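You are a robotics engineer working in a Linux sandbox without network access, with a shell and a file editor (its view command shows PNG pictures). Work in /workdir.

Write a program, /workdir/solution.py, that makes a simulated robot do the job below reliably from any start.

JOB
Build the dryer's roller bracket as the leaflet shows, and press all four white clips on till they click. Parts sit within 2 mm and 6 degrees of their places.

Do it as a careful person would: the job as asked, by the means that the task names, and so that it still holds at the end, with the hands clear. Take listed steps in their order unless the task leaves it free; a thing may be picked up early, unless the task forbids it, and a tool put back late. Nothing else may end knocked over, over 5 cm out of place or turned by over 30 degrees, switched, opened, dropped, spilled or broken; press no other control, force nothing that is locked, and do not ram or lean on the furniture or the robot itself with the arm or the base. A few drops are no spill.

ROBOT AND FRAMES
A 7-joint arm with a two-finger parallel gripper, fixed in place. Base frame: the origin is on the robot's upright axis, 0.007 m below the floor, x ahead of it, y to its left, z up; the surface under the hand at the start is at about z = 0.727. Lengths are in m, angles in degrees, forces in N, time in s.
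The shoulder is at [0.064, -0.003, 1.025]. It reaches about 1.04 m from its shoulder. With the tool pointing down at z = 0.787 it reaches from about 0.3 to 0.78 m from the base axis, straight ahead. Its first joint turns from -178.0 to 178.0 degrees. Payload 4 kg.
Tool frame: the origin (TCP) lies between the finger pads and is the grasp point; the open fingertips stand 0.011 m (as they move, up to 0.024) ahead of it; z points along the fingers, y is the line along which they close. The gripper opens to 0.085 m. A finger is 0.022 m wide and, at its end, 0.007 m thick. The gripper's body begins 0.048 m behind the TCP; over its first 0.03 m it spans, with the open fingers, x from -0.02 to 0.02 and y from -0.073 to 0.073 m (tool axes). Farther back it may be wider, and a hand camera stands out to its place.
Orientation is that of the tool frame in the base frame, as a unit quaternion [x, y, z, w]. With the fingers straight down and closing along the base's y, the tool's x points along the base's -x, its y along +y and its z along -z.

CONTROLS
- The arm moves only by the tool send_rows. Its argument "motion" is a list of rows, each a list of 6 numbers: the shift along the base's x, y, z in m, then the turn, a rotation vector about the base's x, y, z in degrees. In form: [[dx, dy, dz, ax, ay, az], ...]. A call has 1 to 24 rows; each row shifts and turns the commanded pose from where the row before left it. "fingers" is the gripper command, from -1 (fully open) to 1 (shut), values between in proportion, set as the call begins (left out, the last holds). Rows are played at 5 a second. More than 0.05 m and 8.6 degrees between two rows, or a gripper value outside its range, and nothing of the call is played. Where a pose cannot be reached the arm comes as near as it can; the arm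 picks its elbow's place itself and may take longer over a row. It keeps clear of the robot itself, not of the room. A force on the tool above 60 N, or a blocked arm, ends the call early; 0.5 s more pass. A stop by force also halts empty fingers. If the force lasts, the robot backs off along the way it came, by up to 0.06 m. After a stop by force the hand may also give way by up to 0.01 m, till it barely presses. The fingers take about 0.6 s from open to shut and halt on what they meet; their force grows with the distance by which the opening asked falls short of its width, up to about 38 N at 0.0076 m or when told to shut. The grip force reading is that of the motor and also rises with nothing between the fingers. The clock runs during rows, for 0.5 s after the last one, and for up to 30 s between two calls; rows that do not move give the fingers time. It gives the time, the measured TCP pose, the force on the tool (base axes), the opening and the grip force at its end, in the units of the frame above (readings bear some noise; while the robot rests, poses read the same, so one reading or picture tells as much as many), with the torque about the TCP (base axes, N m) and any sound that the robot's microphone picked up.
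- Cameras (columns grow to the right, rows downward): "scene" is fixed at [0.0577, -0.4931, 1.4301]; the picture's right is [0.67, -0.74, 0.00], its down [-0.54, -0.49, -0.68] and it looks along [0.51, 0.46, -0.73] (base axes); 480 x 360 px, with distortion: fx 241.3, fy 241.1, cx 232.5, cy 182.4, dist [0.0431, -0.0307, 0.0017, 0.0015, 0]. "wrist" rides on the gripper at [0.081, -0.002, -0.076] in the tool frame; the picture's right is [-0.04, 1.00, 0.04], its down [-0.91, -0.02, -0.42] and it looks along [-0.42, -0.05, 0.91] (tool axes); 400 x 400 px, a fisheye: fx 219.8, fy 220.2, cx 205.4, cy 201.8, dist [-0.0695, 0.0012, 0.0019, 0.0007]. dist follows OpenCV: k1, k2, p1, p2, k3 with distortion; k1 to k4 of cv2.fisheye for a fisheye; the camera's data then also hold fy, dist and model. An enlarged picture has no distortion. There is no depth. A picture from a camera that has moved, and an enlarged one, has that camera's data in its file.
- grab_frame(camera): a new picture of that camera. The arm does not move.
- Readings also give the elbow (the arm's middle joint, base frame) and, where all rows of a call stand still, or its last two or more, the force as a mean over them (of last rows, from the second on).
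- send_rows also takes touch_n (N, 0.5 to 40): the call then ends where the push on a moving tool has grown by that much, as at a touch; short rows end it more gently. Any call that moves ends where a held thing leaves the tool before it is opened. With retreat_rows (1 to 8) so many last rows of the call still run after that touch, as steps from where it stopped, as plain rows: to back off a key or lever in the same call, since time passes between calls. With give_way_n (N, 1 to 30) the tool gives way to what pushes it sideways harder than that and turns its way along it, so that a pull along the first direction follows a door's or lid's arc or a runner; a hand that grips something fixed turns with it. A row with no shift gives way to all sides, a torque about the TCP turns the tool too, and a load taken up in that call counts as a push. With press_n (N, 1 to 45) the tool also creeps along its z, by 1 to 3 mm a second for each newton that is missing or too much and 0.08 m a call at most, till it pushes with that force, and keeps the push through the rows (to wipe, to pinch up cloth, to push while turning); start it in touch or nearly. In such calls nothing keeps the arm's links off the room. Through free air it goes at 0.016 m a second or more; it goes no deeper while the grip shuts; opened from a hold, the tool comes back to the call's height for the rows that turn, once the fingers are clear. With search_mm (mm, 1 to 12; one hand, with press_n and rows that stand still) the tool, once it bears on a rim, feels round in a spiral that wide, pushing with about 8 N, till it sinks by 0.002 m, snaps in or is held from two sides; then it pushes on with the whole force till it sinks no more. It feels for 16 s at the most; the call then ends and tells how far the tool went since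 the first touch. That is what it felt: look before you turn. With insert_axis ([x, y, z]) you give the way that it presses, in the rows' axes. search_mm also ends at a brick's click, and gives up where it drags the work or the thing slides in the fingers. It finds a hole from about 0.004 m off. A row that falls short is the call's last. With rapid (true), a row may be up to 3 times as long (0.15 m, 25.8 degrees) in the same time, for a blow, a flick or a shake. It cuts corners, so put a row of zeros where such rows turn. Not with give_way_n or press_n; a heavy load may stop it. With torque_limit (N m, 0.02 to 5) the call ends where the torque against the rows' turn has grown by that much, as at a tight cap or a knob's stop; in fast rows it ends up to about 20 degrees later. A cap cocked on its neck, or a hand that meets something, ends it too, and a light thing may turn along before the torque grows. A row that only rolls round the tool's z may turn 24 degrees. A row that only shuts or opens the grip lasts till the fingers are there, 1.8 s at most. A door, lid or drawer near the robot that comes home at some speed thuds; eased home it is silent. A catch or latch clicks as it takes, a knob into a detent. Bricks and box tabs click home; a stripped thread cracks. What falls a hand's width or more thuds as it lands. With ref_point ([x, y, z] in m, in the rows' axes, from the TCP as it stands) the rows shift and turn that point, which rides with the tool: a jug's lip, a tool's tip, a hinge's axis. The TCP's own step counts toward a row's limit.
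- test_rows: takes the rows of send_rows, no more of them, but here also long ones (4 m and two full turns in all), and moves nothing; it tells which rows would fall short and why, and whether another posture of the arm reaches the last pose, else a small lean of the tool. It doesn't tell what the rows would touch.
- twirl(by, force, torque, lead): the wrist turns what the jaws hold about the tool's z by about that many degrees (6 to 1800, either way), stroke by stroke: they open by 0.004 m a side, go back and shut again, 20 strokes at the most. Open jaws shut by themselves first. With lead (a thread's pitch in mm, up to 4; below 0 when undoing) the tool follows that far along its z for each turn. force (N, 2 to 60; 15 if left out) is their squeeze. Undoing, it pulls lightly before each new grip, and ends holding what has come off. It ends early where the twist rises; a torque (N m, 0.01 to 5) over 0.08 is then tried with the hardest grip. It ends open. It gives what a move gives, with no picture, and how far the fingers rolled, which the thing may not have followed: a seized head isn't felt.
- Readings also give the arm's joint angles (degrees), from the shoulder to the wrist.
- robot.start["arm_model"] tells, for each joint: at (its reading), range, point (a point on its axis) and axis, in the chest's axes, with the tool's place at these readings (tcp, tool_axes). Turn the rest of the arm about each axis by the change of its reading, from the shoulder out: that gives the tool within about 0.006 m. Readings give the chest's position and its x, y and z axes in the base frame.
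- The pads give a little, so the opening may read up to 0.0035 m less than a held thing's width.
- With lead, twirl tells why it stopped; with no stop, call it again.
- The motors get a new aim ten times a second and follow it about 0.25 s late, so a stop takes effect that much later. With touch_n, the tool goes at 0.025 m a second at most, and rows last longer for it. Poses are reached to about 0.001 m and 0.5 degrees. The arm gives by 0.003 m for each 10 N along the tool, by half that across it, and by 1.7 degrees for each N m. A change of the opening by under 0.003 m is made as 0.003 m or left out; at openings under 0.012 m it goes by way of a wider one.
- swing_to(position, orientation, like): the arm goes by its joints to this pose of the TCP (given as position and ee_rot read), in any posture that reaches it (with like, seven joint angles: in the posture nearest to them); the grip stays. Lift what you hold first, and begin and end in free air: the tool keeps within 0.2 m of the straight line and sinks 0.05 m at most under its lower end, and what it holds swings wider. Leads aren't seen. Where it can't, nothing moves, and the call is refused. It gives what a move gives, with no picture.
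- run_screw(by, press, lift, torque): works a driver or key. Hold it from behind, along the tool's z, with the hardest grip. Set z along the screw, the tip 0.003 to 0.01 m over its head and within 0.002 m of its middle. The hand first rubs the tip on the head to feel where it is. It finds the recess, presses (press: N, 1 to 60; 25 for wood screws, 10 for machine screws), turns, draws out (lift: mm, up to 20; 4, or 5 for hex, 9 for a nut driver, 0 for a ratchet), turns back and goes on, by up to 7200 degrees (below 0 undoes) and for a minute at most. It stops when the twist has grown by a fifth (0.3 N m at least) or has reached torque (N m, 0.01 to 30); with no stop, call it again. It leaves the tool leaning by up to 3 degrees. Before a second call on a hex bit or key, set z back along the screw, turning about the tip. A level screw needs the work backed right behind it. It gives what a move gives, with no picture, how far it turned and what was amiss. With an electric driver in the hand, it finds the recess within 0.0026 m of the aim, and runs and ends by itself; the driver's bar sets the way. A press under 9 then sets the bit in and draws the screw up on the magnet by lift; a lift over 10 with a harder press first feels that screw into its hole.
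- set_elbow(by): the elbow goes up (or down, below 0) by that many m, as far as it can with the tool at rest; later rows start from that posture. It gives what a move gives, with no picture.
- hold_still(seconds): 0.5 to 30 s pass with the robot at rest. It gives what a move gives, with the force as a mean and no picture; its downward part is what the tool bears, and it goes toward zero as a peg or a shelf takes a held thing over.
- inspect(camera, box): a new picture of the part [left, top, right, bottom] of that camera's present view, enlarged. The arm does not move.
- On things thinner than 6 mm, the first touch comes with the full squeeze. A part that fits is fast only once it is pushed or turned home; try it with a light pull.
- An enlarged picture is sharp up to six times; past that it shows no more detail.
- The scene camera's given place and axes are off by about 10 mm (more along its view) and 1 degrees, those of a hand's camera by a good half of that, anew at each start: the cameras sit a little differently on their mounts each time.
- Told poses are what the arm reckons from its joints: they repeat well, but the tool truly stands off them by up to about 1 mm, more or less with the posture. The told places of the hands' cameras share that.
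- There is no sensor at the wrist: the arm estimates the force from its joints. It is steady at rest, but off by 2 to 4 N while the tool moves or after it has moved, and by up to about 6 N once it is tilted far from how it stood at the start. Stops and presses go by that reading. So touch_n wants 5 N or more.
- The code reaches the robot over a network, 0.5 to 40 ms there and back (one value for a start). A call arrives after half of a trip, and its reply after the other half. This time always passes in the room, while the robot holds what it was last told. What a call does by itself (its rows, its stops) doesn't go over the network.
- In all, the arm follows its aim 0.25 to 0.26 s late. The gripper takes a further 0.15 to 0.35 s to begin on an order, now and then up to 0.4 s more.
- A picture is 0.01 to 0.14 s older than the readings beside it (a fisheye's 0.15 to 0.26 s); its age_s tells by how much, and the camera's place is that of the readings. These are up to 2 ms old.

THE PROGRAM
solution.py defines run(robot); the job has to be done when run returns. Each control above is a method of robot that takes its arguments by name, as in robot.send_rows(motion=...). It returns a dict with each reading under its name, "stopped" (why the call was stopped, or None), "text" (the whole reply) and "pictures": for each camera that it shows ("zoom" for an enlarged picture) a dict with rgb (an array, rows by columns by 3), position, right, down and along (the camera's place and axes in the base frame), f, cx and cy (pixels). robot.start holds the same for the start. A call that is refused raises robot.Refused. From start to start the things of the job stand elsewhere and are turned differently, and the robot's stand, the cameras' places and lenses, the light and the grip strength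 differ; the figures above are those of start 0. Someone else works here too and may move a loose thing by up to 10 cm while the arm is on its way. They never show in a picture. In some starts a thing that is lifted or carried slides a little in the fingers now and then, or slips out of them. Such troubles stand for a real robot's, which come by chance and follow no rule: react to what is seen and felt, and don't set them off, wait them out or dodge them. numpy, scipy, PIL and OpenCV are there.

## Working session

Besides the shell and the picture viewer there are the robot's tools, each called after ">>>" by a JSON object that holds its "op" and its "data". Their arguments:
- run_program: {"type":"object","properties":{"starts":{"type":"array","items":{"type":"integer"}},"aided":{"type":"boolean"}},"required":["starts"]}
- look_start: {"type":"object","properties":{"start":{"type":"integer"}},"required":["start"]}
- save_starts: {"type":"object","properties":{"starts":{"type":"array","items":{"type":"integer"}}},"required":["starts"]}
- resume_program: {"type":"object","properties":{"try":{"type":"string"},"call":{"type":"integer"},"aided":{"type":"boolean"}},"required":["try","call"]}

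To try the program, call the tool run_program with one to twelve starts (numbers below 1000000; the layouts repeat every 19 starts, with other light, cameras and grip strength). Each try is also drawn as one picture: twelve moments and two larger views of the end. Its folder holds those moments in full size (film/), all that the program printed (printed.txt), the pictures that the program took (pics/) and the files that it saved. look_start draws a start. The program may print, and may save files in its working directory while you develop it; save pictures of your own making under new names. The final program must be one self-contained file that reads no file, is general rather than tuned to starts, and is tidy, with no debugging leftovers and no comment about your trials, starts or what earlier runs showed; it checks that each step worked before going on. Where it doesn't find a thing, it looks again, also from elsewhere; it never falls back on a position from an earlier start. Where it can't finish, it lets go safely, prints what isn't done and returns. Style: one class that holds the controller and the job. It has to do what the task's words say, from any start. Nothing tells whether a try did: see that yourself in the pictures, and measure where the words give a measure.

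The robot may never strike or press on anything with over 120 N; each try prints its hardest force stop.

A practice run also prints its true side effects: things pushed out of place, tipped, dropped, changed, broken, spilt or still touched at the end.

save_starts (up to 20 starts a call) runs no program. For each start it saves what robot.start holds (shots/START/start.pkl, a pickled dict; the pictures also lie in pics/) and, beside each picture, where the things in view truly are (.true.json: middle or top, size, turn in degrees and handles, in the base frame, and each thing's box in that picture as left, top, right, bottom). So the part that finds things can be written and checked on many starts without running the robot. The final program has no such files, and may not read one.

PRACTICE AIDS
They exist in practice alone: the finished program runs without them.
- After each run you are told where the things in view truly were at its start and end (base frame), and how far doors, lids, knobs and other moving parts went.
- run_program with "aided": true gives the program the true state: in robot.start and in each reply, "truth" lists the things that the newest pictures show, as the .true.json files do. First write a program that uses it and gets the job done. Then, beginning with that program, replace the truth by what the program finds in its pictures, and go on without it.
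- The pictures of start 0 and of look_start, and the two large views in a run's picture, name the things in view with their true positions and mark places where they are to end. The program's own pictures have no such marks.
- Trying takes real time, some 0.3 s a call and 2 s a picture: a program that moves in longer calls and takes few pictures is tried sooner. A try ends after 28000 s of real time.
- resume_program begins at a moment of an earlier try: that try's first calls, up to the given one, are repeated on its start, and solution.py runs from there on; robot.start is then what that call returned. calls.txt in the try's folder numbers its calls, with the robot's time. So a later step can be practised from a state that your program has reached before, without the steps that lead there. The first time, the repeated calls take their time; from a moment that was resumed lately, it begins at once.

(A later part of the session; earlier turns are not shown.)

```bash
cd /workdir && cat src/g_find.py src/i_place.py src/a_head.py
```

```text
    # ------------------------------------------------------------ finding

    def ground(self, points):
        """The height of the table, the mat, the plate, the mounted arm or a mounted wheel under some points."""
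        heights = -MAT_THICKNESS * (depth_in(self.mat, points) < -MAT_RIM)
        places = local(self.bracket, points)[..., :2] / self.scale
        heights = np.where(np.all(np.abs(places) < BRACKET_HALF, axis=-1), PLATE_HEIGHT, heights)
        for kind, post, height in self.done:
            offsets = places - (POSTS[post].x, POSTS[post].y)
            if kind == "arm":
                heights = np.where(over_arm(offsets), POSTS["stud"].foot, heights)
            elif kind in ("roller", "pulley"):
                heights = np.where(norm(offsets) < PARTS[kind].radius, height + PARTS[kind].height, heights)
        return self.level + heights * self.scale

    def scenery(self, points):
        """How high the tub beside the mat and the leaflet behind it stand over some points."""
        x, y, _ = np.moveaxis(local(self.mat.pose, points), -1, 0)
        tub = 60.0 * ((x > self.mat.length / 2 + 26) & (y > -self.mat.width / 2 - 20))
        return np.maximum(tub, (x > 70) * np.clip(1.7 * (y - self.mat.width / 2 - 10), 0, 280))

    def middle(self, kind, pose):
        return carry(pose, PARTS[kind].height / 2 * self.scale * UP)

    def seat(self, post, height):
        """The pose at a height on a post."""
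        return self.bracket @ pose_at(np.array([POSTS[post].x, POSTS[post].y, height]) * self.scale)

    def mounted(self):
        """Shapes and poses of what is on the bracket."""
        return [(self.kit[kind], self.seat(post, height)) for kind, post, height in self.done]

    def identify(self, view, kind, point, radius, floors=(), sharp_views=(), last_seen=()):
        """The part of this kind that a view shows within `radius` of a point, or None.

        It may lie as it was last seen, on the ground, on its peg, or at one of the heights in `floors`.
        """
        shape, best, most = self.kit[kind], None, 0.0
        floors = [*floors, self.ground(point) + PARTS[kind].peg * self.scale,
                  *self.ground(point + ring(PARTS[kind].radius, 0, 8))]
        floors = [z for index, z in enumerate(floors) if all(abs(z - other) > 3 for other in floors[:index])]
        level, tilted = ([shifted(stance, (*point[:2], z)) for z in floors[:1 if sharp_views else None]
                          for stance in stances(kind, self.scale, tipped)] for tipped in (False, True))
        for poses, tipped in ((level, False), (last_seen, False), (tilted, True)):
            if not poses or (best and best.score > SURE):
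                continue
            matches = search_shape(view, shape, poses, radius, 2.0 if radius > 100 else 0.7)
            if tipped:
                matches = distinct(match for match in matches if has_colour(view, kind, shape, match.pose, self.scale))
            for match in matches[:None if tipped else 6]:
                fit = fit_part(sharp_views or [view], kind, shape, match.pose)
                evidence = (fit.score - FOUND) * sum(len(edges.points) for edges in fit.edges) ** 0.8
                if evidence > most * (1 + 0.15 * tipped) and fit.weakest > 0.3 \
                        and has_colour(view, kind, shape, fit.pose, self.scale):
                    best, most = make_part(kind, fit.pose, fit.score), evidence
                    best.weakest = fit.weakest  # DEBUG
        return best

    def spot(self, view, kind, any_stance=False):
        """The parts of a kind in a view from above."""
        if kind == "arm":
            return [part for part in [self.identify(view, kind, view.pose[:3, 3], 130)] if part]
        size, places, found = PARTS[kind], [], []
        for floor in (size.peg, -MAT_THICKNESS) + (POSTS["pivot"].shoulder, POSTS["stud"].shoulder) * any_stance:
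            places += likely_places(view, kind, self.kit[kind], self.level + (floor + size.height) * self.scale)
        places = [point for _, point in sorted(places, key=lambda place: -place[0])]
        if any_stance:
            places += lumps(view, size.radius, self.level + size.radius)
        for index, point in enumerate(places):
            if all(norm((point - other)[:2]) > 10 for other in places[:index]) and not self.scenery(point) \
                    and shows(view, point, 0.7 * size.radius):
                found.append(self.identify(view, kind, point, max(12, size.radius * any_stance)))
        return [part for part in found if part and shows(view, self.middle(kind, part.pose), 0.7 * size.radius)]

    def covers(self, kind, pose, part):
        """Whether a part's middle lies inside a thing, so that it can only be a detail of that."""
        offset = local(pose, self.middle(part.kind, part.pose))[:2] / self.scale
        if kind == "arm":
            return over_arm(offset) and part.kind in ("arm", "bushing")
        return norm(offset) < (PARTS[kind].radius if kind == part.kind and not PARTS[kind].peg else 11)

    def is_mounted(self, part):
        return any(self.covers(kind, self.seat(post, height), part) for kind, post, height in self.done)

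    def is_loose(self, part):
        return any(other is part for other in self.loose)

    def remember(self, parts):
        """Adds those parts to the loose ones that are neither known nor mounted."""
        for part in sorted(parts, key=lambda part: (part.kind != "arm", -part.score)):
            if not self.is_mounted(part) and not any(self.covers(other.kind, other.pose, part) for other in self.loose):
                self.loose.append(part)

    def look_down(self, point):
        """A view of the table around a point; None if the arm cannot get there."""
        goals = [self.above(point, 330, self.bearing(point), lean) for lean in (10, 25, 40)]
        goal = next((goal for goal in goals if self.slack(goal) > 20), None)
        if goal is None or norm(goal[:2, 3] - self.shoulder[:2]) < 260:
            return None
        self.travel(goal, opening=None if self.holding() else FULL_OPENING)
        return self.close_view(point, 140)

    def views_of(self, places):
        return [view for view in (self.look_down(carry(self.mat.pose, (x, y, 0))) for x, y in places) if view]

    def measure_mat(self, plan):
        """Takes the mat's place and size from a plan that covers it."""
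        blueness = excess(plan.rgb, 2, 0)
        blue = blueness > 0.5 * np.median(blueness[depth_in(self.mat, plan.points) > 0])
        mat = max(blobs(plan, ndimage.binary_opening(blue, iterations=2)), key=lambda blob: blob.area)
        self.trace("mat", mat.length, mat.width, "scale", self.scale * 330, mat.length / MAT_LENGTH * 330)  # DEBUG
        if abs(mat.length / MAT_LENGTH - self.scale) < 0.015:
            mat.pose = mat.pose @ pose_at(yaw=180 * (mat.pose[:3, 1] @ self.mat.pose[:3, 1] < 0))
            self.mat, self.scale = mat, mat.length / MAT_LENGTH
            self.kit = make_kit(self.scale)

    def map_fixtures(self, plan, middle, radius):
        """Notes anew what stands on the mat round a point, other than the parts that lie free."""
        raised = (excess(plan.rgb, 2, 0) < 0) & (depth_in(self.mat, plan.points) > 3) & plan.valid
        points = plan.points[::3, ::3][ndimage.binary_opening(raised, iterations=2)[::3, ::3]] + 12 * UP
        for part in filter(self.lies_free, self.loose):
            edges = carry(part.pose, self.kit[part.kind].points)
            away = norm((points[:, None] - edges)[..., :2]).min(axis=1)
            points = points[away > 4 + 0.4 * (edges[:, 2].max() - self.level)]
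        self.fixtures = np.vstack([self.fixtures[norm((self.fixtures - middle)[:, :2]) > radius],
                                   points[norm((points - middle)[:, :2]) <= radius]])

    def find_bracket(self, views):
        whole = mosaic(views, self.mat.pose[:3, 3] + 19 * self.scale * UP, 520, 1.5)
        poses = [pose_at(self.mat.pose[:3, 3], yaw) for yaw in range(180)]
        fits = [fit_shape(views, self.kit["bracket"], match.pose @ pose_at(yaw=flip), (3, 3, 0.5, 0, 0, 2))
                for match in search_shape(whole, self.kit["bracket"], poses, 380, 2.0)[:3] for flip in (0, 180)]
        best = max(fits, key=score_of)
        self.trace("bracket", best.pose[:3, 3], heading(best.pose[:3, 0]), np.array([f.score for f in fits]))  # DEBUG
        if best.score < FAINT:
            raise RuntimeError("the bracket was not found")
        self.bracket = best.pose

    def survey(self, places, missing=None):
        """Looks the table over and finds the bracket and all loose parts anew, hardest those of a missing kind."""
        views = self.views_of(places)
        plan = make_plan(mosaic(views, self.mat.pose[:3, 3], 520, 1.5), self.mat.pose, 440, 1.0)
        self.measure_mat(plan)
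        self.find_bracket(views)
        start = carry(self.mat.pose, (0, 10 - self.mat.width / 2, 11 * self.scale))
        arm = self.identify(mosaic(views, start, 560, 1.5), "arm", start, 440, sharp_views=views)
        self.loose = []
        self.remember([arm] * bool(arm) + [part for view in views for kind in PARTS if kind != "arm"
                                           for part in self.spot(view, kind, kind == missing)])
        self.map_fixtures(plan, self.mat.pose[:3, 3], np.inf)
        self.trace("loose", *[f"{p.kind[0]}{p.score * 100:.0f}" for p in self.loose])  # DEBUG

    def examine(self, part, yaw, floors=()):
        """Looks straight down on a part from close; returns the view, or None if the part has gone."""
        size, point = PARTS[part.kind], self.middle(part.kind, part.pose)
        self.travel(min((self.raised(self.above(point, 3.2 * size.radius, turn, lean)) for lean in (0, 10, 20, 30)
                         for turn in (yaw, self.bearing(point))),
                        key=lambda hand: self.strain(hand) + abs(wrap(heading(hand[:3, 0]) - yaw)) / 10))
        view = self.close_view(point, size.radius + 22)
        seen = self.identify(view, part.kind, point, 20, [part.pose[2, 3], *floors], last_seen=[part.pose])
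        self.mark(part.kind, seen, "examine")  # DEBUG
        if seen is None:
            return None
        part.pose, part.score = seen.pose, seen.score
        return view

    def post_views(self, point, hand, radius, forward=35, aside=55):
        """Views of a point on a post from the left and from the right, with the hand turned like `hand`."""
        views = []
        for side in (-aside, aside):
            eye = carry(pose_at(point, heading(hand[:3, 0])), (forward, side, 0))
            self.travel(self.within_reach(self.raised(shifted(hand, eye - (hand @ self.camera @ self.mount)[:3, 3]))))
            views.append(self.close_view(point, radius))
            views[-1].screens += self.mounted()
        return views

    def locate(self, views, kind, pose):
        """Measures a part that two views show near a pose."""
        shape = self.kit[kind]
        pose = max((fit_part(views, kind, shape, shifted(pose, lift * UP)) for lift in (0, -3, 3, -7, 7)),
                   key=score_of).pose
        if tilt_of(pose) < (1.5 if kind == "arm" else 5):
            pose = pose_at(pose[:3, 3], heading(pose[:3, 0]))
        return triangulate(views, shape, [pose, pose], PARTS[kind].height / 2 * self.scale * UP)

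    def measure_post(self, name, hand):
        """Looks at a post from two sides and moves the bracket's pose onto it; tells whether it was seen."""
        shape, point = self.kit[name], self.seat(name, POSTS[name].shoulder)[:3, 3]
        for forward, aside in ((35, 55), (5, 60)):
            views = self.post_views(point, hand, 20, forward, aside)
            poses = [search_shape(view, shape, [self.bracket], 8, 0.25)[0].pose for view in views]
            fit = triangulate(views, shape, poses, local(self.bracket, point + 4 * UP))
            self.mark(name, fit, "post", self.bracket, 2)  # DEBUG
            if fit.score > FAINT and fit.miss < 1.2 and abs(fit.pose[2, 3] - self.level) < 3:
                self.bracket = fit.pose
                return True
        return False

    # ------------------------------------------------------------ mounting

    def measure_posts(self, step, hand):
        """Moves the bracket's pose onto the posts that a part goes on; tells whether they were seen."""
        feet = []
        for post in posts_of(step):
            if not self.measure_post(post, hand):
                return False
            feet.append(self.seat(post, 0))
        if len(feet) == 2:
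            pin, pivot = feet
            self.bracket = pose_at(pivot[:3, 3], heading((pin - pivot)[:3, 3])) @ np.linalg.inv(pivot) @ self.bracket
        return True

    def feel_in(self, start, depth):
        """Sinks by `depth` while circling, so that a bore slips over its post; tells whether it did."""
        for radius, sunk in ((1.0, 0.0), (2.0, 0.8)):
            path = [radius * (0.2 + 0.8 * share) * direction(1260 * share) - depth * max(share, sunk) * UP
                    for share in np.linspace(0, 1, 21)]
            if not self.move(*(shifted(start, shift) for shift in path + [-depth * UP]), rest=2):
                break
            self.trace("feel", radius, (self.hand - self.aim)[:3, 3], self.reading["ft_force"])  # DEBUG
            if (self.hand - start)[2, 3] + depth < 1.4:
                return True
        return False

    def lower(self, step, turn):
        """Lowers the held part from above its post to its seat; tells whether it slipped over the post."""
        def hand_at(height):
            return self.seat(step.post, height) @ turn @ self.held.grip

        end = step.height + max(0.3, 0.4 - finger_corners(self.held.grip, self.opening)[:, 2].min())
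        begin = max(entry_of(step), end) + 1
        self.move(hand_at(top_of(step) + 5), pace=12)
        if not (self.settle(hand_at(begin), 0.5, touch_n=8) and self.feel_in(hand_at(begin), min(begin - end, 4.5))):
            return False
        for _ in range(3):
            way = np.r_[(self.hand - self.aim)[:2, 3], (hand_at(end) - self.aim)[2, 3]]
            arrived = self.move(shifted(self.aim, way), pace=5, rest=2, touch_n=10)
            self.trace("lowered", arrived, (self.hand - hand_at(end))[:3, 3], self.reading["ft_force"])  # DEBUG
            if arrived or (self.hand - hand_at(end))[2, 3] < 3 or not self.holding():
                break
        return True

    def put_on(self, step):
        """Brings the held part onto its post; tells whether it got there."""
        for _ in range(4):
            if not self.holding() or self.seat_strain(step, self.held.grip) >= REGRIP_COST:
                break
            turn = self.best_turn(step, self.held.grip)
            if not self.measure_posts(step, self.seat(step.post, step.height) @ turn @ self.held.grip):
                self.find_bracket(self.views_of(NEAR_SURVEY))
                continue
            self.travel(self.seat(step.post, top_of(step) + 14) @ turn @ self.held.grip)
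            if not (self.holding() and self.measure_grip()):
                break
            if self.seat_strain(step, self.held.grip) < REGRIP_COST and self.lower(step, turn):
                return True
            self.withdraw()
        return False

    def seated(self, step):
        """The pose of the step's part if two views show it in its place, else None."""
        size, seat = PARTS[step.kind], self.seat(step.post, step.height)
        for post in posts_of(step):
            point = self.seat(post, step.height + min(size.height, 10))[:3, 3]
            views = self.post_views(point, self.aim, min(size.radius, 29) + 8)
            for view in views:
                view.screens.append((self.kit[post], self.bracket))
            turns = [seat @ pose_at(yaw=yaw) for yaw in (range(-60, 60, 6) if step.kind == "clip" else [0])]
            fit = self.locate(views, step.kind, search_shape(views[0], self.kit[step.kind], turns, 2, 0.3)[0].pose)
            self.mark(step.kind, fit, "seated", seat, 2)  # DEBUG
            self.trace("turned", turn_between(seat, fit.pose))  # DEBUG
            rise, turn = (fit.pose - seat)[2, 3], turn_between(seat, fit.pose)
            placed = apart(fit.pose, seat) < 3 and -2.8 < rise < (4.2 if step.kind == "clip" else 1.8)
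            if fit.score < CLEAR or not placed or abs(turn[2]) > 4 or norm(turn) > 9:
                return None
        return fit.pose

    def hanging(self, step):
        """The step's part if it is on its post in any way, else None."""
        seat = self.seat(step.post, step.height)
        part = make_part(step.kind, seat, 0.0)
        top = self.seat(step.post, top_of(step))[2, 3]
        seen = self.examine(part, self.bearing(seat[:3, 3]), np.arange(seat[2, 3], top + 3, 4))
        self.mark(step.kind, part if seen else None, "HUNG", seat)  # DEBUG
        return part if seen and self.promise(part) > (FOUND if tilt_of(part.pose) < 50 else SURE) else None

    def mount_part(self, step):
        """Gets a part onto its seat, and fetches it back from wherever else it ends up."""
        stuck, clicks = None, self.clicks
        self.misses, self.unseen = [], []
        for _ in range(20):
            self.trace("=====", tuple(step))  # DEBUG
            part, stuck = stuck or self.choose(step.kind), None
            taken = self.take(part, step)
            if taken:
                if not self.put_on(step) and self.holding():
                    self.set_down()
                part.pose = self.held.hand @ np.linalg.inv(self.held.grip)
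                self.let_go()
            else:
                self.misses.append(part)
            if apart(part.pose, self.seat(step.post, step.height)) < 30:
                pose = self.seated(step)
                if pose is not None and (step.kind != "clip" or self.snap_clip(step, pose, clicks)):
                    return
                stuck = self.hanging(step)
            if stuck:
                stuck.upside_down = pose is not None  # a clip clicks only with its right face up
            elif taken:
                self.look_for(step.kind, part.pose[:3, 3], step.kind == "clip" and tilt_of(part.pose) > 100)
        raise RuntimeError(f"the {step.kind} would not go on")

    def press_clip(self, pose):
        """Presses on a clip's hub, a fingertip on each side of the post, till it clicks."""
        hub, clicks = carry(pose, PARTS["clip"].height * self.scale * UP), self.clicks
        start = min((hand_pose(hub + 2 * UP, self.bearing(hub), lean, (-FINGER_HALF_WIDTH * bool(lean), 0, fingertip(11)))
                     for lean in (0, 8, 14, 20, 26)), key=self.strain)
        self.travel(shifted(start, 10 * UP), opening=11)
        self.settle(start, 0.5)
        for _ in range(16):
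            force = np.array(self.reading["ft_force"])
            astray = self.reading["stopped"] or apart(self.hand, start) > 4 or (start - self.hand)[2, 3] > 8
            if self.clicks > clicks or force[2] > CLIP_FORCE or astray:
                break
            self.send([np.r_[force[:2] / 6 * (force[2] > 5), -3, 0, 0, 0], STILL, STILL])
            self.trace("press", (self.hand - start)[:3, 3], self.reading["ft_force"], self.reading.get("heard"))  # DEBUG
        self.move(start, pace=6)
        self.send([STILL] * 2, opening=20)
        self.withdraw()

    def snap_clip(self, step, pose, clicks):
        """Presses a seated clip home; tells whether the count of clicks has grown."""
        for _ in range(2):
            if self.clicks == clicks and pose is not None:
                self.press_clip(pose)
                pose = self.seated(step)
        if self.clicks > clicks and pose is None:
            print(f"The clip on the {step.post} has clicked, but was not seen square on its seat.")
        return self.clicks > clicks

    def assemble(self):
        for step in STEPS[len(self.done):]:
            self.mount_part(step)
            self.done.append(step)
            self.checkpoint()  # DEBUG

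    def build(self):
        washers = self.find_mat()
        if not any(self.calibrate(washer) for washer in sorted(washers, key=lambda point: abs(norm((point - self.shoulder)[:2]) - 540))):
            raise RuntimeError("the camera could not be calibrated")
        if (self.mat.pose[:3, 3] - self.shoulder) @ self.mat.pose[:3, 1] < 0:
            self.mat.pose = self.mat.pose @ pose_at(yaw=180)
        self.survey(NEAR_SURVEY)
        self.checkpoint()  # DEBUG
        self.assemble()

    def finish(self):
        """Puts down what the hand still holds, and takes the hand well clear."""
        self.withdraw()
        if self.holding():
            self.set_down()
            self.let_go()
        self.stand_clear()


def run(robot):
    builder = BracketBuilder(robot)
    for stage in (builder.build, builder.finish):
        try:
            stage()
        except (RuntimeError, robot.Refused) as trouble:
            print(f"Stopped: {trouble}.")
    for kind, post, _ in STEPS[len(builder.done):]:
        print(f"Not done: the {kind} at the {post}.")
"""Builds the dryer's roller bracket as its leaflet shows.

The wrist camera is first calibrated against a washer. The parts are then found in
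plan views of the table, measured from close by fitting their edges, measured once
more in the hand, lowered onto their posts and checked there.

Lengths are in mm and angles in degrees. Poses are 4 x 4 matrices.
"""
from collections import namedtuple
from functools import cache
from itertools import product
from types import SimpleNamespace

import cv2
import numpy as np
from scipy import ndimage
from scipy.optimize import least_squares
from scipy.spatial.transform import Rotation
```

```bash
cd /workdir && python3 st.py '037_*' | cut -c1-400; cat st.py; cat x_drop.py x_t.py; cat ed.py
```

```text
## 037_start18 16 steps; cli@358:cX0|cX1F|c cli@433:cX3ZE|cX0|c cli@511:cX1|(49)D|V(48)D|E|(49)DF|E|E|VE|(49)DF| :RuntimeError: too many tries
## 037_start205 16 steps; bus@45:c|(93)cS|c pul@317:D|c cli@403:cX0|cX3ZE|cZE|c cli@509:cX0|cX0|c cli@580:cX2|H|cX0|cU|cU|cS|H|E|cU|cS|| :RuntimeError: too many tries
## 037_start216 15 steps; cli@363:cX0|cX0|c cli@438:cX3ZE|D :RuntimeError: the arm is blocked: stopped in row 6: the arm was blocked; the commanded pose is now the measured one
## 037_start239 14 steps; bus@74:(89)H|c rol@269:(12)c cli@370:cX3ZE|(33)D|(30)D|(30)C|D|D|D||H| :RuntimeError: too many tries
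"""st.py GLOB: one short string per step. X drop, f found/F none, e/E examine, h/H hover, c/C closed, S setdown, D drag, U hung, V survey, s/Z seated, p/P post"""
import re,sys,glob
for r in sorted(glob.glob('runs/'+sys.argv[1])):
    out=[];last=None
    for l in open(r+'/log.txt'):
        m=re.match(r'\[(\d+) \d+s p(-?\d+)\] (.*)',l)
        if not m:
            if 'Error' in l and not l.startswith(' '): out.append(['',l.strip()])
            continue
        t=m[3]; w=t.split(); n=[float(x) for x in re.findall(r'-?\d+\.?\d*',t)]; c=''
        if w[0]=='=====':
            if t!=last: out.append([f"{w[1][2:5]}@{m[1]}",''])
            else: c='|'
            last=t
        elif w[0]=='TESTDROP': c='X'+w[2]
        elif w[0] in('found','examine'): c=w[0][0].upper() if 'NONE' in t else ('(%d)'%n[-1] if w[0]=='examine' and n[-1]>12 else '')
        elif w[0]=='hover': c='H'*(n[0]<.35 or n[-1]>1.5)
        elif w[0]=='closed': c='c' if -4.5<n[0]<3 else 'C'
        elif w[0]=='seated': c='Z'*(n[0]<.53 or abs(n[3]-.3)>1.5+2.4*(w[1]=='clip'))
        elif w[0]=='post': c='P'*(n[0]<.35 or n[-1]>1.2)
        elif w[0]=='HUNG': c='U'*('NONE' not in t)
        else: c=dict(SETDOWN='S',DRAG='D',loose='V').get(w[0],'')
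        if out: out[-1][1]+=c
    print('##',r[5:],len(out),'steps;',*[f'{a}:{b}' for a,b in out if not re.fullmatch(r'c(X\dZ?E?(\|c)?)?',b)])

_put_on = BracketBuilder.put_on
DROPPED = []
def _dropping(self, step):
    if DROPPED.count(step) >= TIMES.get(step.kind, 0) or not self.holding(): return _put_on(self, step)
    DROPPED.append(step); TRIES[0] = 0
    rng = np.random.default_rng(int(abs(self.hand[0, 3]) * 1000))
    over = self.seat(step.post, top_of(step) + 14) @ self.best_turn(step, self.held.grip) @ self.held.grip
    yaw = heading(over[:3, 0])
    a, b = (shifted(self.raised(over), -45 * direction(yaw) + s * direction(yaw + 90)) for s in (-55, 55))
    leg = rng.choice(4, p=[.4, .35, .15, .1])
    if leg == 0: self.move(shifted(self.aim, -rng.uniform(0, 1) * max(self.aim[2, 3] - LOW[0] - 8, 0) * UP))
    ends = [self.aim, self.aim, a, b, over]
    if leg > 1: self.move(*ends[2:leg + 1], rest=3)
    rows = self.rows_between(self.aim, ends[leg + 1], 35); k = int(rng.uniform(0, 1) * len(rows))
    if k: self.send(rows[:k])
    w = PARTS[step.kind].width * self.scale
    self.send((rows[k:k + 4] + [STILL] * 4)[:4], opening=w + 8)
    self.send([STILL] * 2, opening=max(w - 10, 0))
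    self.trace('TESTDROP', step.kind, leg, self.hand[:3, 3])
    return False
BracketBuilder.put_on = _dropping

TRIES = [0]; LOW = [0]; _take = BracketBuilder.take; _close = BracketBuilder.close_on; _mount = BracketBuilder.mount_part
def _t(self, *a):
    TRIES[0] += 1
    if TRIES[0] > 8: raise RuntimeError('too many tries')
    return _take(self, *a)
def _c(self, *a): LOW[0] = self.aim[2, 3]; return _close(self, *a)
def _m(self, step):
    TRIES[0] = 0
    if not any(TIMES.get(s.kind) for s in STEPS[len(self.done):]): raise RuntimeError('test over')
    return _mount(self, step)
BracketBuilder.take = _t; BracketBuilder.close_on = _c; BracketBuilder.mount_part = _m
TIMES = dict(clip=2)
import re
def sub(f,old,new):
    s=open('/workdir/src/'+f).read(); assert s.count(old)==1,(f,old,s.count(old)); open('/workdir/src/'+f,'w').write(s.replace(old,new))
def fn(f,name,new):
    """replace a function or method (with its decorator left alone)"""
    s=open('/workdir/src/'+f).read(); m=re.search(r'^( *)def '+name+r'\(.*?\n(?=\n*(?:\1[^ \n]|[^ \n]|\Z))',s,re.S|re.M); assert m,name
    open('/workdir/src/'+f,'w').write(s[:m.start()]+new.lstrip('\n')+s[m.end():])
def add(f,new): open('/workdir/src/'+f,'a').write(new)
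```

```bash
cd /workdir && tail -22 runs/037_start216/log.txt | cut -c1-200; tail -8 runs/037_start216/moves.txt | cut -c1-260; cat sh2.py; cat dbg.py
```

```text
  File "solution.py", line 1567, in build
    self.assemble()
    ~~~~~~~~~~~~~^^
  File "solution.py", line 1555, in assemble
    self.mount_part(step)
    ~~~~~~~~~~~~~~~^^^^^^
  File "solution.py", line 1662, in _m
    return _mount(self, step)
  File "solution.py", line 1506, in mount_part
    taken = self.take(part, step)
  File "solution.py", line 1657, in _t
    return _take(self, *a)
  File "solution.py", line 1261, in take
    self.drag(part)
    ~~~~~~~~~^^^^^^
  File "solution.py", line 1348, in drag
    self.travel(shifted(start, 15 * UP), opening=0)
    ~~~~~~~~~~~^^^^^^^^^^^^^^^^^^^^^^^^^^^^^^^^^^^^
  File "solution.py", line 824, in travel
    raise RuntimeError("the arm is blocked: " + self.reading["stopped"])
RuntimeError: the arm is blocked: stopped in row 6: the arm was blocked; the commanded pose is now the measured one

459 travel<look_down<look_for 9 [ 15.29   0.49 123.31] {'fingers': -1.0} [727.5  11.6 972.4] F [-0.5, -0.2, -1.8] op 84.8 0.0 [ 2 46  3 52 -3 72  2] 
461 travel<examine<approach 16 [  13.93  114.27 -123.27]  [742.1 125.6 849.2] F [-0.8, -0.6, -0.7] op 84.8 0.2 [ 15  65  18  33 -16  83 -85] 
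463 travel<approach<take 10 [ 25.4  -66.72 -40.69] {'fingers': 0.039689314961163125} [767.6  59.1 809.6] F [-1.5, -2.4, 1.2] op 41.6 0.3 [ 19  72  27  29  -6  81 -90] 
465 travel<drag<take 13 [ -4.46  -5.02 -12.1 ] {'fingers': 1.0} [764.3  56.7 812.2] F [-9.7, 2.2, 19.8] op 0.0 33.2 [ 15  65  21  42 -10  70 -64] 
466 travel<drag<take 6 [ -1.56  -2.69 -15.48] {'fingers': 1.0} [764.4  56.7 811.8] F [-14.8, 3.5, 36.7] op 0.0 32.6 [ 15  65  21  42 -10  69 -64] 
467 travel<drag<take 6 [ -1.66  -2.69 -15.08] {'fingers': 1.0} [765.9  56.9 809. ] F [-2.5, 0.7, 0.0] op 0.0 34.0 [ 15  66  21  42 -10  70 -64] ['stops so far: 1', 'stopped in row 6: the arm was blocked; the commanded pose is now the measured one']
468 withdraw<finish 4 [ 0.    0.   41.74]  [766.3  56.8 852.1] F [-1.0, -1.3, -1.8] op 0.0 33.7 [ 14  63  21  38 -10  75 -64] ['stops so far: 1']
469 stand_clear<finish 5 [ -8.35  -0.67 106.42]  [758.   55.4 958.5] F [-1.4, 0.5, -1.6] op 0.0 34.5 [ 13  59  21  27  -9  90 -63] ['stops so far: 1']
"""sh2.py cols size RUN:idx,idx ... : logged pictures with their fits"""
from dev import *
ims=[]
for a in sys.argv[3:]:
    r,ix=a.split(':'); L,b,V=load(r); d=L['log']
    for i in eval('['+ix+']'): ims.append(draw(V(i),[(b.kit[k],p) for k,p,_ in d[i]['fits']],int(sys.argv[2]),f"{r[-3:]}:{i} "+(d[i]['fits'][0][2] if d[i]['fits'] else d[i]['tag'])))
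grid(ims,int(sys.argv[1]))
import pickle, sys, time
np.set_printoptions(precision=2, suppress=True, linewidth=220, legacy='1.25')
LOG = []; TXT = open('log.txt', 'w'); CALLS = [0]; TRUTH = [[]]
def _trace(self, *a):
    print(f"[{CALLS[0]} {self.reading['time']:.0f}s p{len(LOG)-1}]", *[round(x, 2) if isinstance(x, float) else x for x in a], file=TXT, flush=True)
BracketBuilder.trace = _trace
class Spy:
    def __init__(s, r): s.r = r; s.start = r.start; s.Refused = r.Refused; s.last = r.start; s.calls = open('moves.txt', 'w')
    def __getattr__(s, n):
        def f(**k):
            r = getattr(s.r, n)(**k); CALLS[0] += 1
            fr = sys._getframe(1); st = []
            while fr and len(st) < 5: st.append(fr.f_code.co_name); fr = fr.f_back
            if 'position' in r:
                s.last = r
                std = ('time','position','ee_rot','ft_force','wrist_torque','opening','gripper_force','joint','elbow','chest','mean force')
                print(CALLS[0], '<'.join(x for x in st if x not in ('send','move','run'))[:28], len(k.get('motion', [])), np.sum(k.get('motion', [[0]*6]), 0)[:3] * 1000, {a: b for a, b in k.items() if a not in ('motion','like','orientation','position')} or '', np.array(r['position']) * 1000, 'F', r['ft_force'], 'op', round(r['opening'] * 1000, 1), r['gripper_force'], np.round(r['joint angles']).astype(int), [l[:150] for l in r['text'].split('\n') if not l.startswith(std)] or '', file=s.calls, flush=True)
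            for c, p in r.get('pictures', {}).items():
                TRUTH[0] = r.get('truth') or []
                LOG.append(dict(tag=st[1], pic=p, reading={a: s.last[a] for a in ('position','ee_rot','opening')}, truth=r.get('truth'), call=CALLS[0], fits=[]))
            return r
        return f
def dump(**k): pickle.dump(dict(log=LOG, **k), open('log.pkl', 'wb'))
import copy, traceback
STATES = {}
def _mark(self, kind, fit, label, ref=None, n=1):
    if fit is None: return self.trace(label, kind, 'NONE')
    for e in LOG[len(LOG) - n:]: e['fits'] = [(kind, fit.pose, f"{label} {fit.score:.2f}")]
    if ref is None: self.trace(label, kind, fit.score, fit.pose[:3, 3], 'tilt', tilt_of(fit.pose))
    else:
        R = pose_at(yaw=heading(self.hand[:3, 0]))[:3, :3]
        self.trace(label, kind, fit.score, (fit.pose - ref)[:3, 3] @ R, f'miss {fit.miss:.2f}' if hasattr(fit, 'miss') else np.round(turn_between(ref, fit.pose) @ R, 1))
def _checkpoint(self):
    STATES[CALLS[0]] = copy.deepcopy({k: v for k, v in vars(self).items() if k not in ("robot", "reading", "hand", "kit", "done", "take")} | dict(done=len(self.done))); self.trace('checkpoint', CALLS[0])
BracketBuilder.mark = _mark; BracketBuilder.checkpoint = _checkpoint
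def run(robot):
    b = BracketBuilder(Spy(robot))
    try: b.build(); print('built', round(b.reading['time']))
    except Exception as e: print(len(b.done), repr(e)); print(traceback.format_exc(), file=TXT, flush=True)
    try: b.finish()
    except Exception as e: print('finish', repr(e)); print(traceback.format_exc(), file=TXT, flush=True)
    finally: dump(mount=b.mount, mat=b.mat, scale=b.scale, bracket=b.bracket, truth=robot.start.get('truth'), states=STATES)
```

```bash
cd /workdir && grep -n '^\[4[3-6]' runs/037_start216/log.txt | cut -c1-160; echo; grep '^\[5[1-9]' runs/037_start18/log.txt | grep -v loose | cut -c1-140 | head -24; echo; grep -E '^\[(3[7-9]|4)[0-9]+ ' runs/037_start239/log.txt | grep -E '^\[[0-9]{3} ' | cut -c1-140 | head -50
```

```text
200:[430 735s p122] press [ 1.22  0.18 -2.28] [-2.4, -1.7, 21.4] None
201:[431 736s p122] press [ 0.82  0.08 -3.18] [-3.5, -1.7, 23.8] snap
202:[438 745s p124] seated clip 0.79 [ 0.12 -0.25  0.49] miss 0.06
203:[438 745s p124] turned [ 0.    0.   -0.18]
204:[438 745s p124] checkpoint 438
205:[438 745s p124] ===== ('clip', 'second shaft', 60.7)
206:[440 750s p125] examine clip 0.74 [ 623.08 -197.99  744.8 ] tilt 0.48
207:[442 752s p126] hover clip 0.74 [-0.02 -0.1   0.25] miss 0.23
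208:[442 752s p126] plan 0.43 0.0 gap 8 lean 5.0 slack 165.08
209:[445 757s p126] closed -0.01 37.9 [-0.17  0.3   0.04] [-0.9, -0.2, -0.2]
210:[450 765s p126] TESTDROP clip 3 [786.1  20.4 839.3]
211:[456 772s p128] seated clip 0.19 [-0.23  1.29  6.64] miss 0.04
212:[456 772s p128] turned [ 0.    0.   -9.19]
213:[458 774s p129] examine clip NONE
214:[458 774s p129] HUNG clip NONE
215:[460 780s p130] found clip 0.62 [764.52  51.   755.05] tilt 0.21
216:[460 780s p130] candidates 0.62
217:[460 780s p130] ===== ('clip', 'second shaft', 60.7)
218:[462 814s p131] examine clip 0.68 [765.    50.45 755.22] tilt 0.26
219:[464 821s p132] hover clip 0.41 [ 0.02 -0.18  0.68] miss 0.35
220:[464 821s p132] DRAG clip [764.82  50.4  761.58] [0.87 0.5  0.  ]

[52 120s p21] closed -0.15 35.6 [-0.1   0.1   0.19] [-0.9, 0.7, 1.2]
[58 128s p23] post first shaft 0.87 [-0.06 -0.1  -0.08] miss 0.05
[511 921s p141] seated clip 0.8 [0.07 0.1  0.16] miss 0.16
[511 921s p141] turned [ 0.    0.   -0.02]
[511 921s p141] checkpoint 511
[511 921s p141] ===== ('clip', 'pivot', 36.9)
[513 926s p142] examine clip 0.78 [537.84 390.71 736.54] tilt 0.4
[515 928s p143] hover clip 0.77 [ 0.02 -0.03  0.67] miss 0.01
[515 928s p143] plan 0.23 0.0 gap 8 lean 0.0 slack 114.72
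[518 932s p143] closed -0.16 39.1 [ 0.5  -0.   -0.03] [0.4, 0.3, 1.0]
[523 940s p143] TESTDROP clip 1 [685.4  18.6 841.7]
[526 944s p144] found clip 0.56 [652.89 130.48 736.56] tilt 47.53
[526 944s p144] candidates 0.56
[526 944s p144] ===== ('clip', 'pivot', 36.9)
[528 977s p145] examine clip 0.79 [653.02 130.36 736.42] tilt 49.15
[530 984s p146] hover clip 0.79 [ 0.1  -0.09  0.17] miss 0.29
[530 984s p146] DRAG clip [651.12 131.52 752.67] [-0.87  0.5   0.  ]
[536 997s p147] found clip 0.45 [653.16 129.94 735.76] tilt 25.21
[536 997s p147] candidates 0.45
[536 997s p147] ===== ('clip', 'pivot', 36.9)
[559 1059s p157] mat 763.0 280.0 scale 318.2 318.2
[559 1059s p157] bracket [710.11  34.08 729.79] -92.97 [0.44 0.58 0.41 0.57 0.33 0.24]
[561 1092s p158] examine clip 0.78 [653.07 129.97 736.15] tilt 48.86
[563 1100s p159] hover clip 0.79 [ 0.03 -0.03 -0.22] miss 0.11

[370 646s p111] seated washer 0.83 [-0.45  0.05  0.53] miss 0.13
[370 646s p111] turned [ 0.  0. -0.]
[370 646s p111] checkpoint 370
[370 646s p111] ===== ('clip', 'first shaft', 60.7)
[372 651s p112] examine clip 0.69 [ 632.79 -138.53  741.38] tilt 1.12
[374 656s p113] hover clip 0.69 [-0.01  0.21  0.09] miss 0.26
[374 656s p113] plan 0.55 0.0 gap 8 lean 0.0 slack 146.67
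[377 660s p113] closed -0.16 35.0 [ 0.41 -0.    0.21] [-1.0, 0.4, 1.0]
[383 670s p113] TESTDROP clip 3 [742.3 -14.1 837.2]
[389 677s p115] seated clip 0.15 [-0.28  0.78 -7.51] miss 0.08
[389 677s p115] turned [-6.96  3.85  7.02]
[391 680s p116] examine clip NONE
[391 680s p116] HUNG clip NONE
[393 685s p117] found clip 0.46 [693.54  17.19 759.2 ] tilt 23.74
[393 685s p117] candidates 0.46
[393 685s p117] ===== ('clip', 'first shaft', 60.7)
[395 718s p118] examine clip 0.76 [692.85  17.89 758.04] tilt 33.92
[397 722s p119] hover clip 0.74 [-0.04 -0.04  1.3 ] miss 0.03
[397 722s p119] DRAG clip [693.93  19.26 773.45] [ 0.97 -0.26  0.  ]
[403 734s p120] found clip 0.58 [698.73  15.07 751.85] tilt 0.33
[403 734s p120] candidates 0.58
[403 734s p120] ===== ('clip', 'first shaft', 60.7)
[405 767s p121] examine clip 0.78 [697.71  14.65 757.12] tilt 30.85
[407 774s p122] hover clip 0.75 [-0.1   0.07  1.63] miss 0.21
[407 774s p122] DRAG clip [698.89  15.75 772.32] [-0.26  0.97  0.  ]
[413 784s p123] found clip 0.57 [698.59  15.5  752.35] tilt 0.24
[413 784s p123] candidates 0.57 0.47
[413 784s p123] ===== ('clip', 'first shaft', 60.7)
[415 818s p124] examine clip 0.8 [697.72  14.71 757.78] tilt 30.88
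[417 825s p125] hover clip 0.77 [-0.09  0.05  1.36] miss 0.15
[417 825s p125] plan 68.24 45.82 gap 3 lean 26.0 slack 92.25
[421 831s p125] closed -9.76 1.1 [0.17 0.28 2.38] [0.8, 0.1, 2.3]
[424 835s p125] ===== ('clip', 'first shaft', 60.7)
[426 837s p126] examine clip 0.71 [701.43  16.26 753.24] tilt 1.6
[428 843s p127] hover clip 0.7 [-0.13  0.07  0.64] miss 0.06
[428 843s p127] DRAG clip [701.51  16.39 759.69] [-0.26  0.97  0.  ]
[434 856s p128] found clip 0.74 [700.22  17.14 751.53] tilt 0.33
[434 856s p128] candidates 0.74
[434 856s p128] ===== ('clip', 'first shaft', 60.7)
[436 887s p129] examine clip 0.73 [700.39  17.22 754.18] tilt 1.22
[438 891s p130] hover clip 0.72 [0.05 0.1  0.53] miss 0.02
[438 891s p130] DRAG clip [700.4   17.34 760.52] [ 0.26 -0.97  0.  ]
[444 902s p131] found clip 0.78 [705.13   2.16 750.61] tilt 0.37
[444 902s p131] candidates 0.78
[444 902s p131] ===== ('clip', 'first shaft', 60.7)
[446 934s p132] examine clip 0.75 [705.45   2.77 752.96] tilt 1.91
[448 938s p133] hover clip 0.4 [-0.13  0.03  0.59] miss 0.08
[448 938s p133] DRAG clip [705.38   2.89 759.36] [-0.97 -0.26  0.  ]
[454 950s p134] found clip 0.8 [702.61  -0.06 751.  ] tilt 0.12
[454 950s p134] candidates 0.8
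```

```bash
cd /workdir && python3 sh2.py 3 380 037_start216:130,131,132 037_start18:145,146 037_start239:118,119,126,132
```

```text
(no output)
```

View /workdir/v/m.png

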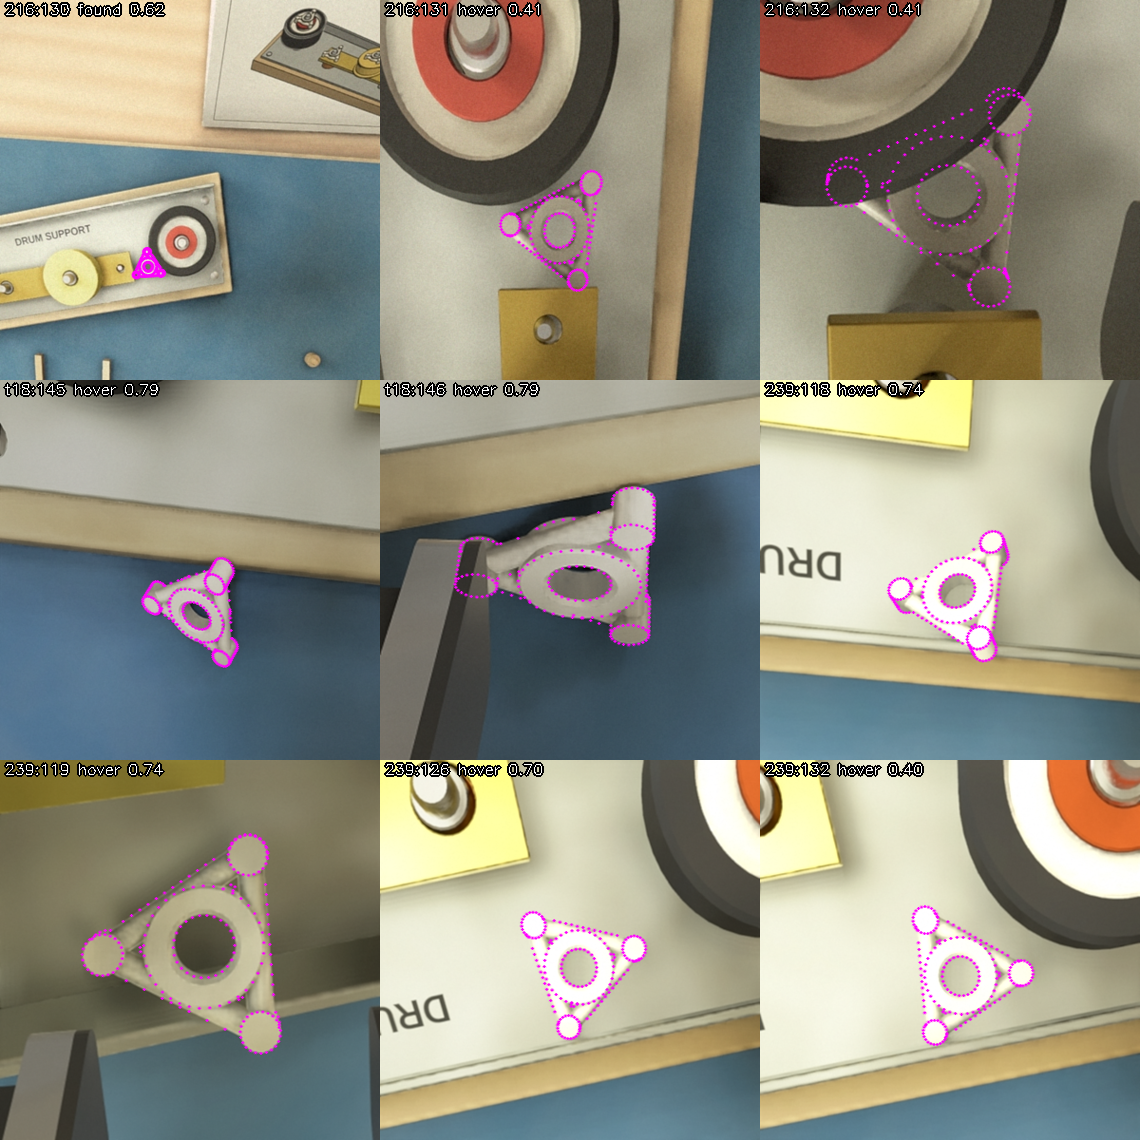

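```bash
cd /workdir && grep -h 'drag' runs/037_start239/moves.txt runs/037_start18/moves.txt runs/037_start205/moves.txt | grep -v look_down | grep -v withdraw | cut -c1-330 | sed 's/the commanded pose.*//' 
```

```text
398 travel<drag<take 15 [ 2.79 -9.91 -1.58] {'fingers': 1.0} [694.2  19.2 808.7] F [-1.1, 0.8, 1.8] op 0.0 33.7 [  1  57  -2  59   2  64 -18] 
399 drag<take<_t 4 [ -0.08   0.02 -14.92] {'touch_n': 8} [694.4  19.2 793.4] F [-1.2, 0.6, 1.3] op 0.0 33.4 [  1  58  -2  60   2  62 -18] 
400 drag<take<_t 8 [24.62 -6.53 -5.55] {'touch_n': 14} [718.   12.7 787.2] F [-2.8, 0.9, -0.5] op 0.0 33.8 [  0  62  -2  52   2  66 -17] 
408 travel<drag<take 8 [-2.12  4.19 -2.46] {'fingers': 1.0} [695.4  28.8 808.3] F [-0.3, 0.5, 0.1] op 0.0 33.8 [-1 57 -8 59  8 64  8] 
409 drag<take<_t 4 [ -0.04   0.14 -15.14] {'touch_n': 8} [695.4  29.2 792.6] F [-0.6, 0.3, 1.2] op 0.0 33.9 [ -2  59 -10  59  10  63   7] 
410 drag<take<_t 9 [-6.34 24.08 -5.22] {'touch_n': 14} [688.6  53.3 787.8] F [0.2, 0.1, 0.5] op 0.0 33.6 [  1  58 -10  61  10  61   4] 
429 travel<drag<take 23 [-0.62 10.76 -9.97] {'fingers': 1.0} [698.4  29.9 795.1] F [-2.8, 1.5, 1.1] op 0.0 33.9 [ 0 59 -7 58  7 63  9] 
430 drag<take<_t 4 [ -0.15   0.   -14.97] {'touch_n': 8} [698.4  30.4 783.3] F [-2.5, 0.8, 6.2] op 0.0 33.6 [ 0 60 -7 59  7 62  8] 
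431 drag<take<_t 8 [-5.95 24.64 -1.89] {'touch_n': 14} [691.9  55.1 778.4] F [-0.5, -1.2, 0.9] op 0.0 33.3 [ 2 59 -7 60  7 61  6] 
439 travel<drag<take 12 [  6.39   5.35 -10.89] {'fingers': 1.0} [700.1  17.7 796.6] F [-1.4, -0.2, 0.0] op 0.0 32.6 [-2 59 -7 58  7 64 10] 
440 drag<take<_t 4 [  0.09  -0.11 -15.17] {'touch_n': 8} [700.9  17.7 783.6] F [-2.0, 1.6, 6.6] op 0.0 31.7 [-2 60 -7 58  7 62 10] 
441 drag<take<_t 7 [  6.97 -23.78  -2.42] {'touch_n': 14} [706.   -1.5 783.5] F [-6.7, 7.1, 8.8] op 0.0 32.0 [-3 61 -7 56  7 64 12] 
449 travel<drag<take 10 [ -3.03   3.26 -10.92] {'fingers': 1.0} [703.4  11.1 793.4] F [-0.5, 0.9, 0.8] op 0.0 31.4 [ 22  60  27  64  -4  57 -82] 
450 drag<take<_t 4 [ -0.04  -0.08 -15.  ] {'touch_n': 8} [704.6  11.1 784.7] F [-1.9, 1.3, 1.9] op 0.0 30.6 [ 22  60  27  64  -4  56 -82] ["stopped in row 4: the force on the tool changed by as much as was asked; 
451 drag<take<_t 8 [-24.15  -6.47  -5.  ] {'touch_n': 14} [698.   10.6 784. ] F [-0.1, 1.6, -1.2] op 0.0 30.8 [ 23  59  27  68  -4  52 -82] ["stopped in row 7: the force on the tool changed by as much as was asked; 
531 travel<drag<take 16 [  7.09 -12.89   3.36] {'fingers': 1.0} [651.5 131.8 788.7] F [-0.2, 0.1, -0.2] op 0.0 35.4 [ 21  55  18  69 -17  58 -31] 
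532 drag<take<_t 4 [ -0.12  -0.08 -15.16] {'touch_n': 8} [651.  132.2 776.5] F [-1.2, 0.4, 6.9] op 0.0 35.6 [ 21  56  18  70 -18  57 -31] 
533 drag<take<_t 7 [-21.77  13.18  -1.67] {'touch_n': 14} [629.4 145.1 771.6] F [0.0, 2.5, 3.0] op 0.0 35.3 [ 23  54  18  75 -18  54 -32] 
564 travel<drag<take 24 [  2.98 -28.44  30.83] {'fingers': 1.0} [646.8 114.4 815.7] F [-0.1, 1.4, -1.4] op 0.0 35.4 [-15  76 -70  48  47  90 107] 
565 travel<drag<take 6 [  0.     0.   -29.11] {'fingers': 1.0} [646.5 114.2 786.6] F [1.4, 4.4, 0.9] op 0.0 35.7 [-16  78 -68  50  48  87 107] 
566 drag<take<_t 4 [  0.15   0.39 -15.17] {'touch_n': 8} [647.  115.1 771.1] F [-1.6, 3.4, 0.4] op 0.0 35.2 [-16  79 -68  50  48  86 107] 
567 drag<take<_t 8 [-17.69 -18.06  -4.94] {'touch_n': 14} [629.5  97.3 766.2] F [-0.9, 3.1, 0.3] op 0.0 35.0 [-20  79 -69  56  49  84 106] 
582 stand_clear<travel<drag 5 [  0.     0.   107.48]  [645.1 143.8 950.4] F [-2.2, 1.7, 1.0] op 31.2 0.0 [ 59  49  59  78 -13  56 -18] 
583 swing<travel<drag<take<_t 0 [0 0 0]  [644.9 144.1 950. ] F [-2.1, 2.3, 1.3] op 31.5 0.0 [ 37  40  14  77  27  59 -46] 
584 swing<travel<drag<take 3 [0. 0. 0.]  [645.  144.3 949.8] F [-2.0, 2.3, 1.3] op 31.5 0.1 [ 37  40  14  77  27  59 -46] 
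585 travel<drag<take 14 [   5.96  -12.91 -161.82] {'fingers': 1.0} [651.1 131.5 788.1] F [-1.4, 2.2, 1.3] op 0.0 31.3 [ 14  54   2  70  -2  56 -41] 
586 drag<take<_t 4 [ -0.04  -0.03 -15.04] {'touch_n': 8} [651.4 131.7 776.4] F [-1.8, 2.1, 4.9] op 0.0 33.9 [ 14  55   2  70  -2  55 -41] 
587 drag<take<_t 7 [-21.22  12.81  -1.58] {'touch_n': 14} [630.1 144.3 771.6] F [-0.2, 2.4, 1.2] op 0.0 30.8 [ 16  53   2  75  -2  51 -43] 
623 stand_clear<travel<drag 5 [  0.     0.   107.57]  [644.2 143.6 949.3] F [-3.4, 2.4, 0.8] op 31.5 0.2 [ 51  44  40  78   6  56 -32] 
624 swing<travel<drag<take<_t 0 [0 0 0]  [644.  143.4 950.2] F [-2.8, 2.8, 2.1] op 31.5 0.0 [ 37  40  14  76  27  60 -47] 
625 swing<travel<drag<take 3 [0. 0. 0.]  [643.8 143.7 949.8] F [-3.1, 2.6, 1.4] op 31.5 0.1 [ 38  40  14  77  27  60 -47] 
626 travel<drag<take 12 [   7.21  -12.64 -162.74] {'fingers': 1.0} [650.7 131.4 787.4] F [0.3, 3.3, 2.0] op 0.0 35.3 [ 11  55  -2  69   1  57 -28] 
627 drag<take<_t 4 [  0.09  -0.1  -15.1 ] {'touch_n': 8} [651.3 131.6 776.3] F [-1.9, 3.6, 8.0] op 0.0 35.4 [ 12  55  -2  69   1  55 -28] 
628 drag<take<_t 7 [-23.86   7.01  -0.76] {'touch_n': 14} [630.5 141.7 778.8] F [-0.1, 5.2, 11.1] op 0.0 35.0 [ 13  53  -2  75   1  51 -29] 
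322 travel<drag<take 9 [ -1.86   0.97 -11.04] {'fingers': 1.0} [440.6 -82.7 777.6] F [0.4, 1.1, 1.4] op 0.0 32.6 [-19  36  -8 117  11  28 -28] 
323 drag<take<_t 4 [  0.02   0.15 -15.1 ] {'touch_n': 8} [440.1 -83.  766.5] F [0.4, 1.2, 2.7] op 0.0 32.5 [-18  38  -8 117  11  26 -28] ["stopped in row 4: the force on the tool changed by as much as was asked; 
324 drag<take<_t 8 [-21.65  12.5   -5.  ] {'touch_n': 14} [421.2 -71.4 766.4] F [1.4, -0.1, 13.1] op 0.0 30.5 [-17  36  -7 121  11  23 -30] 
```

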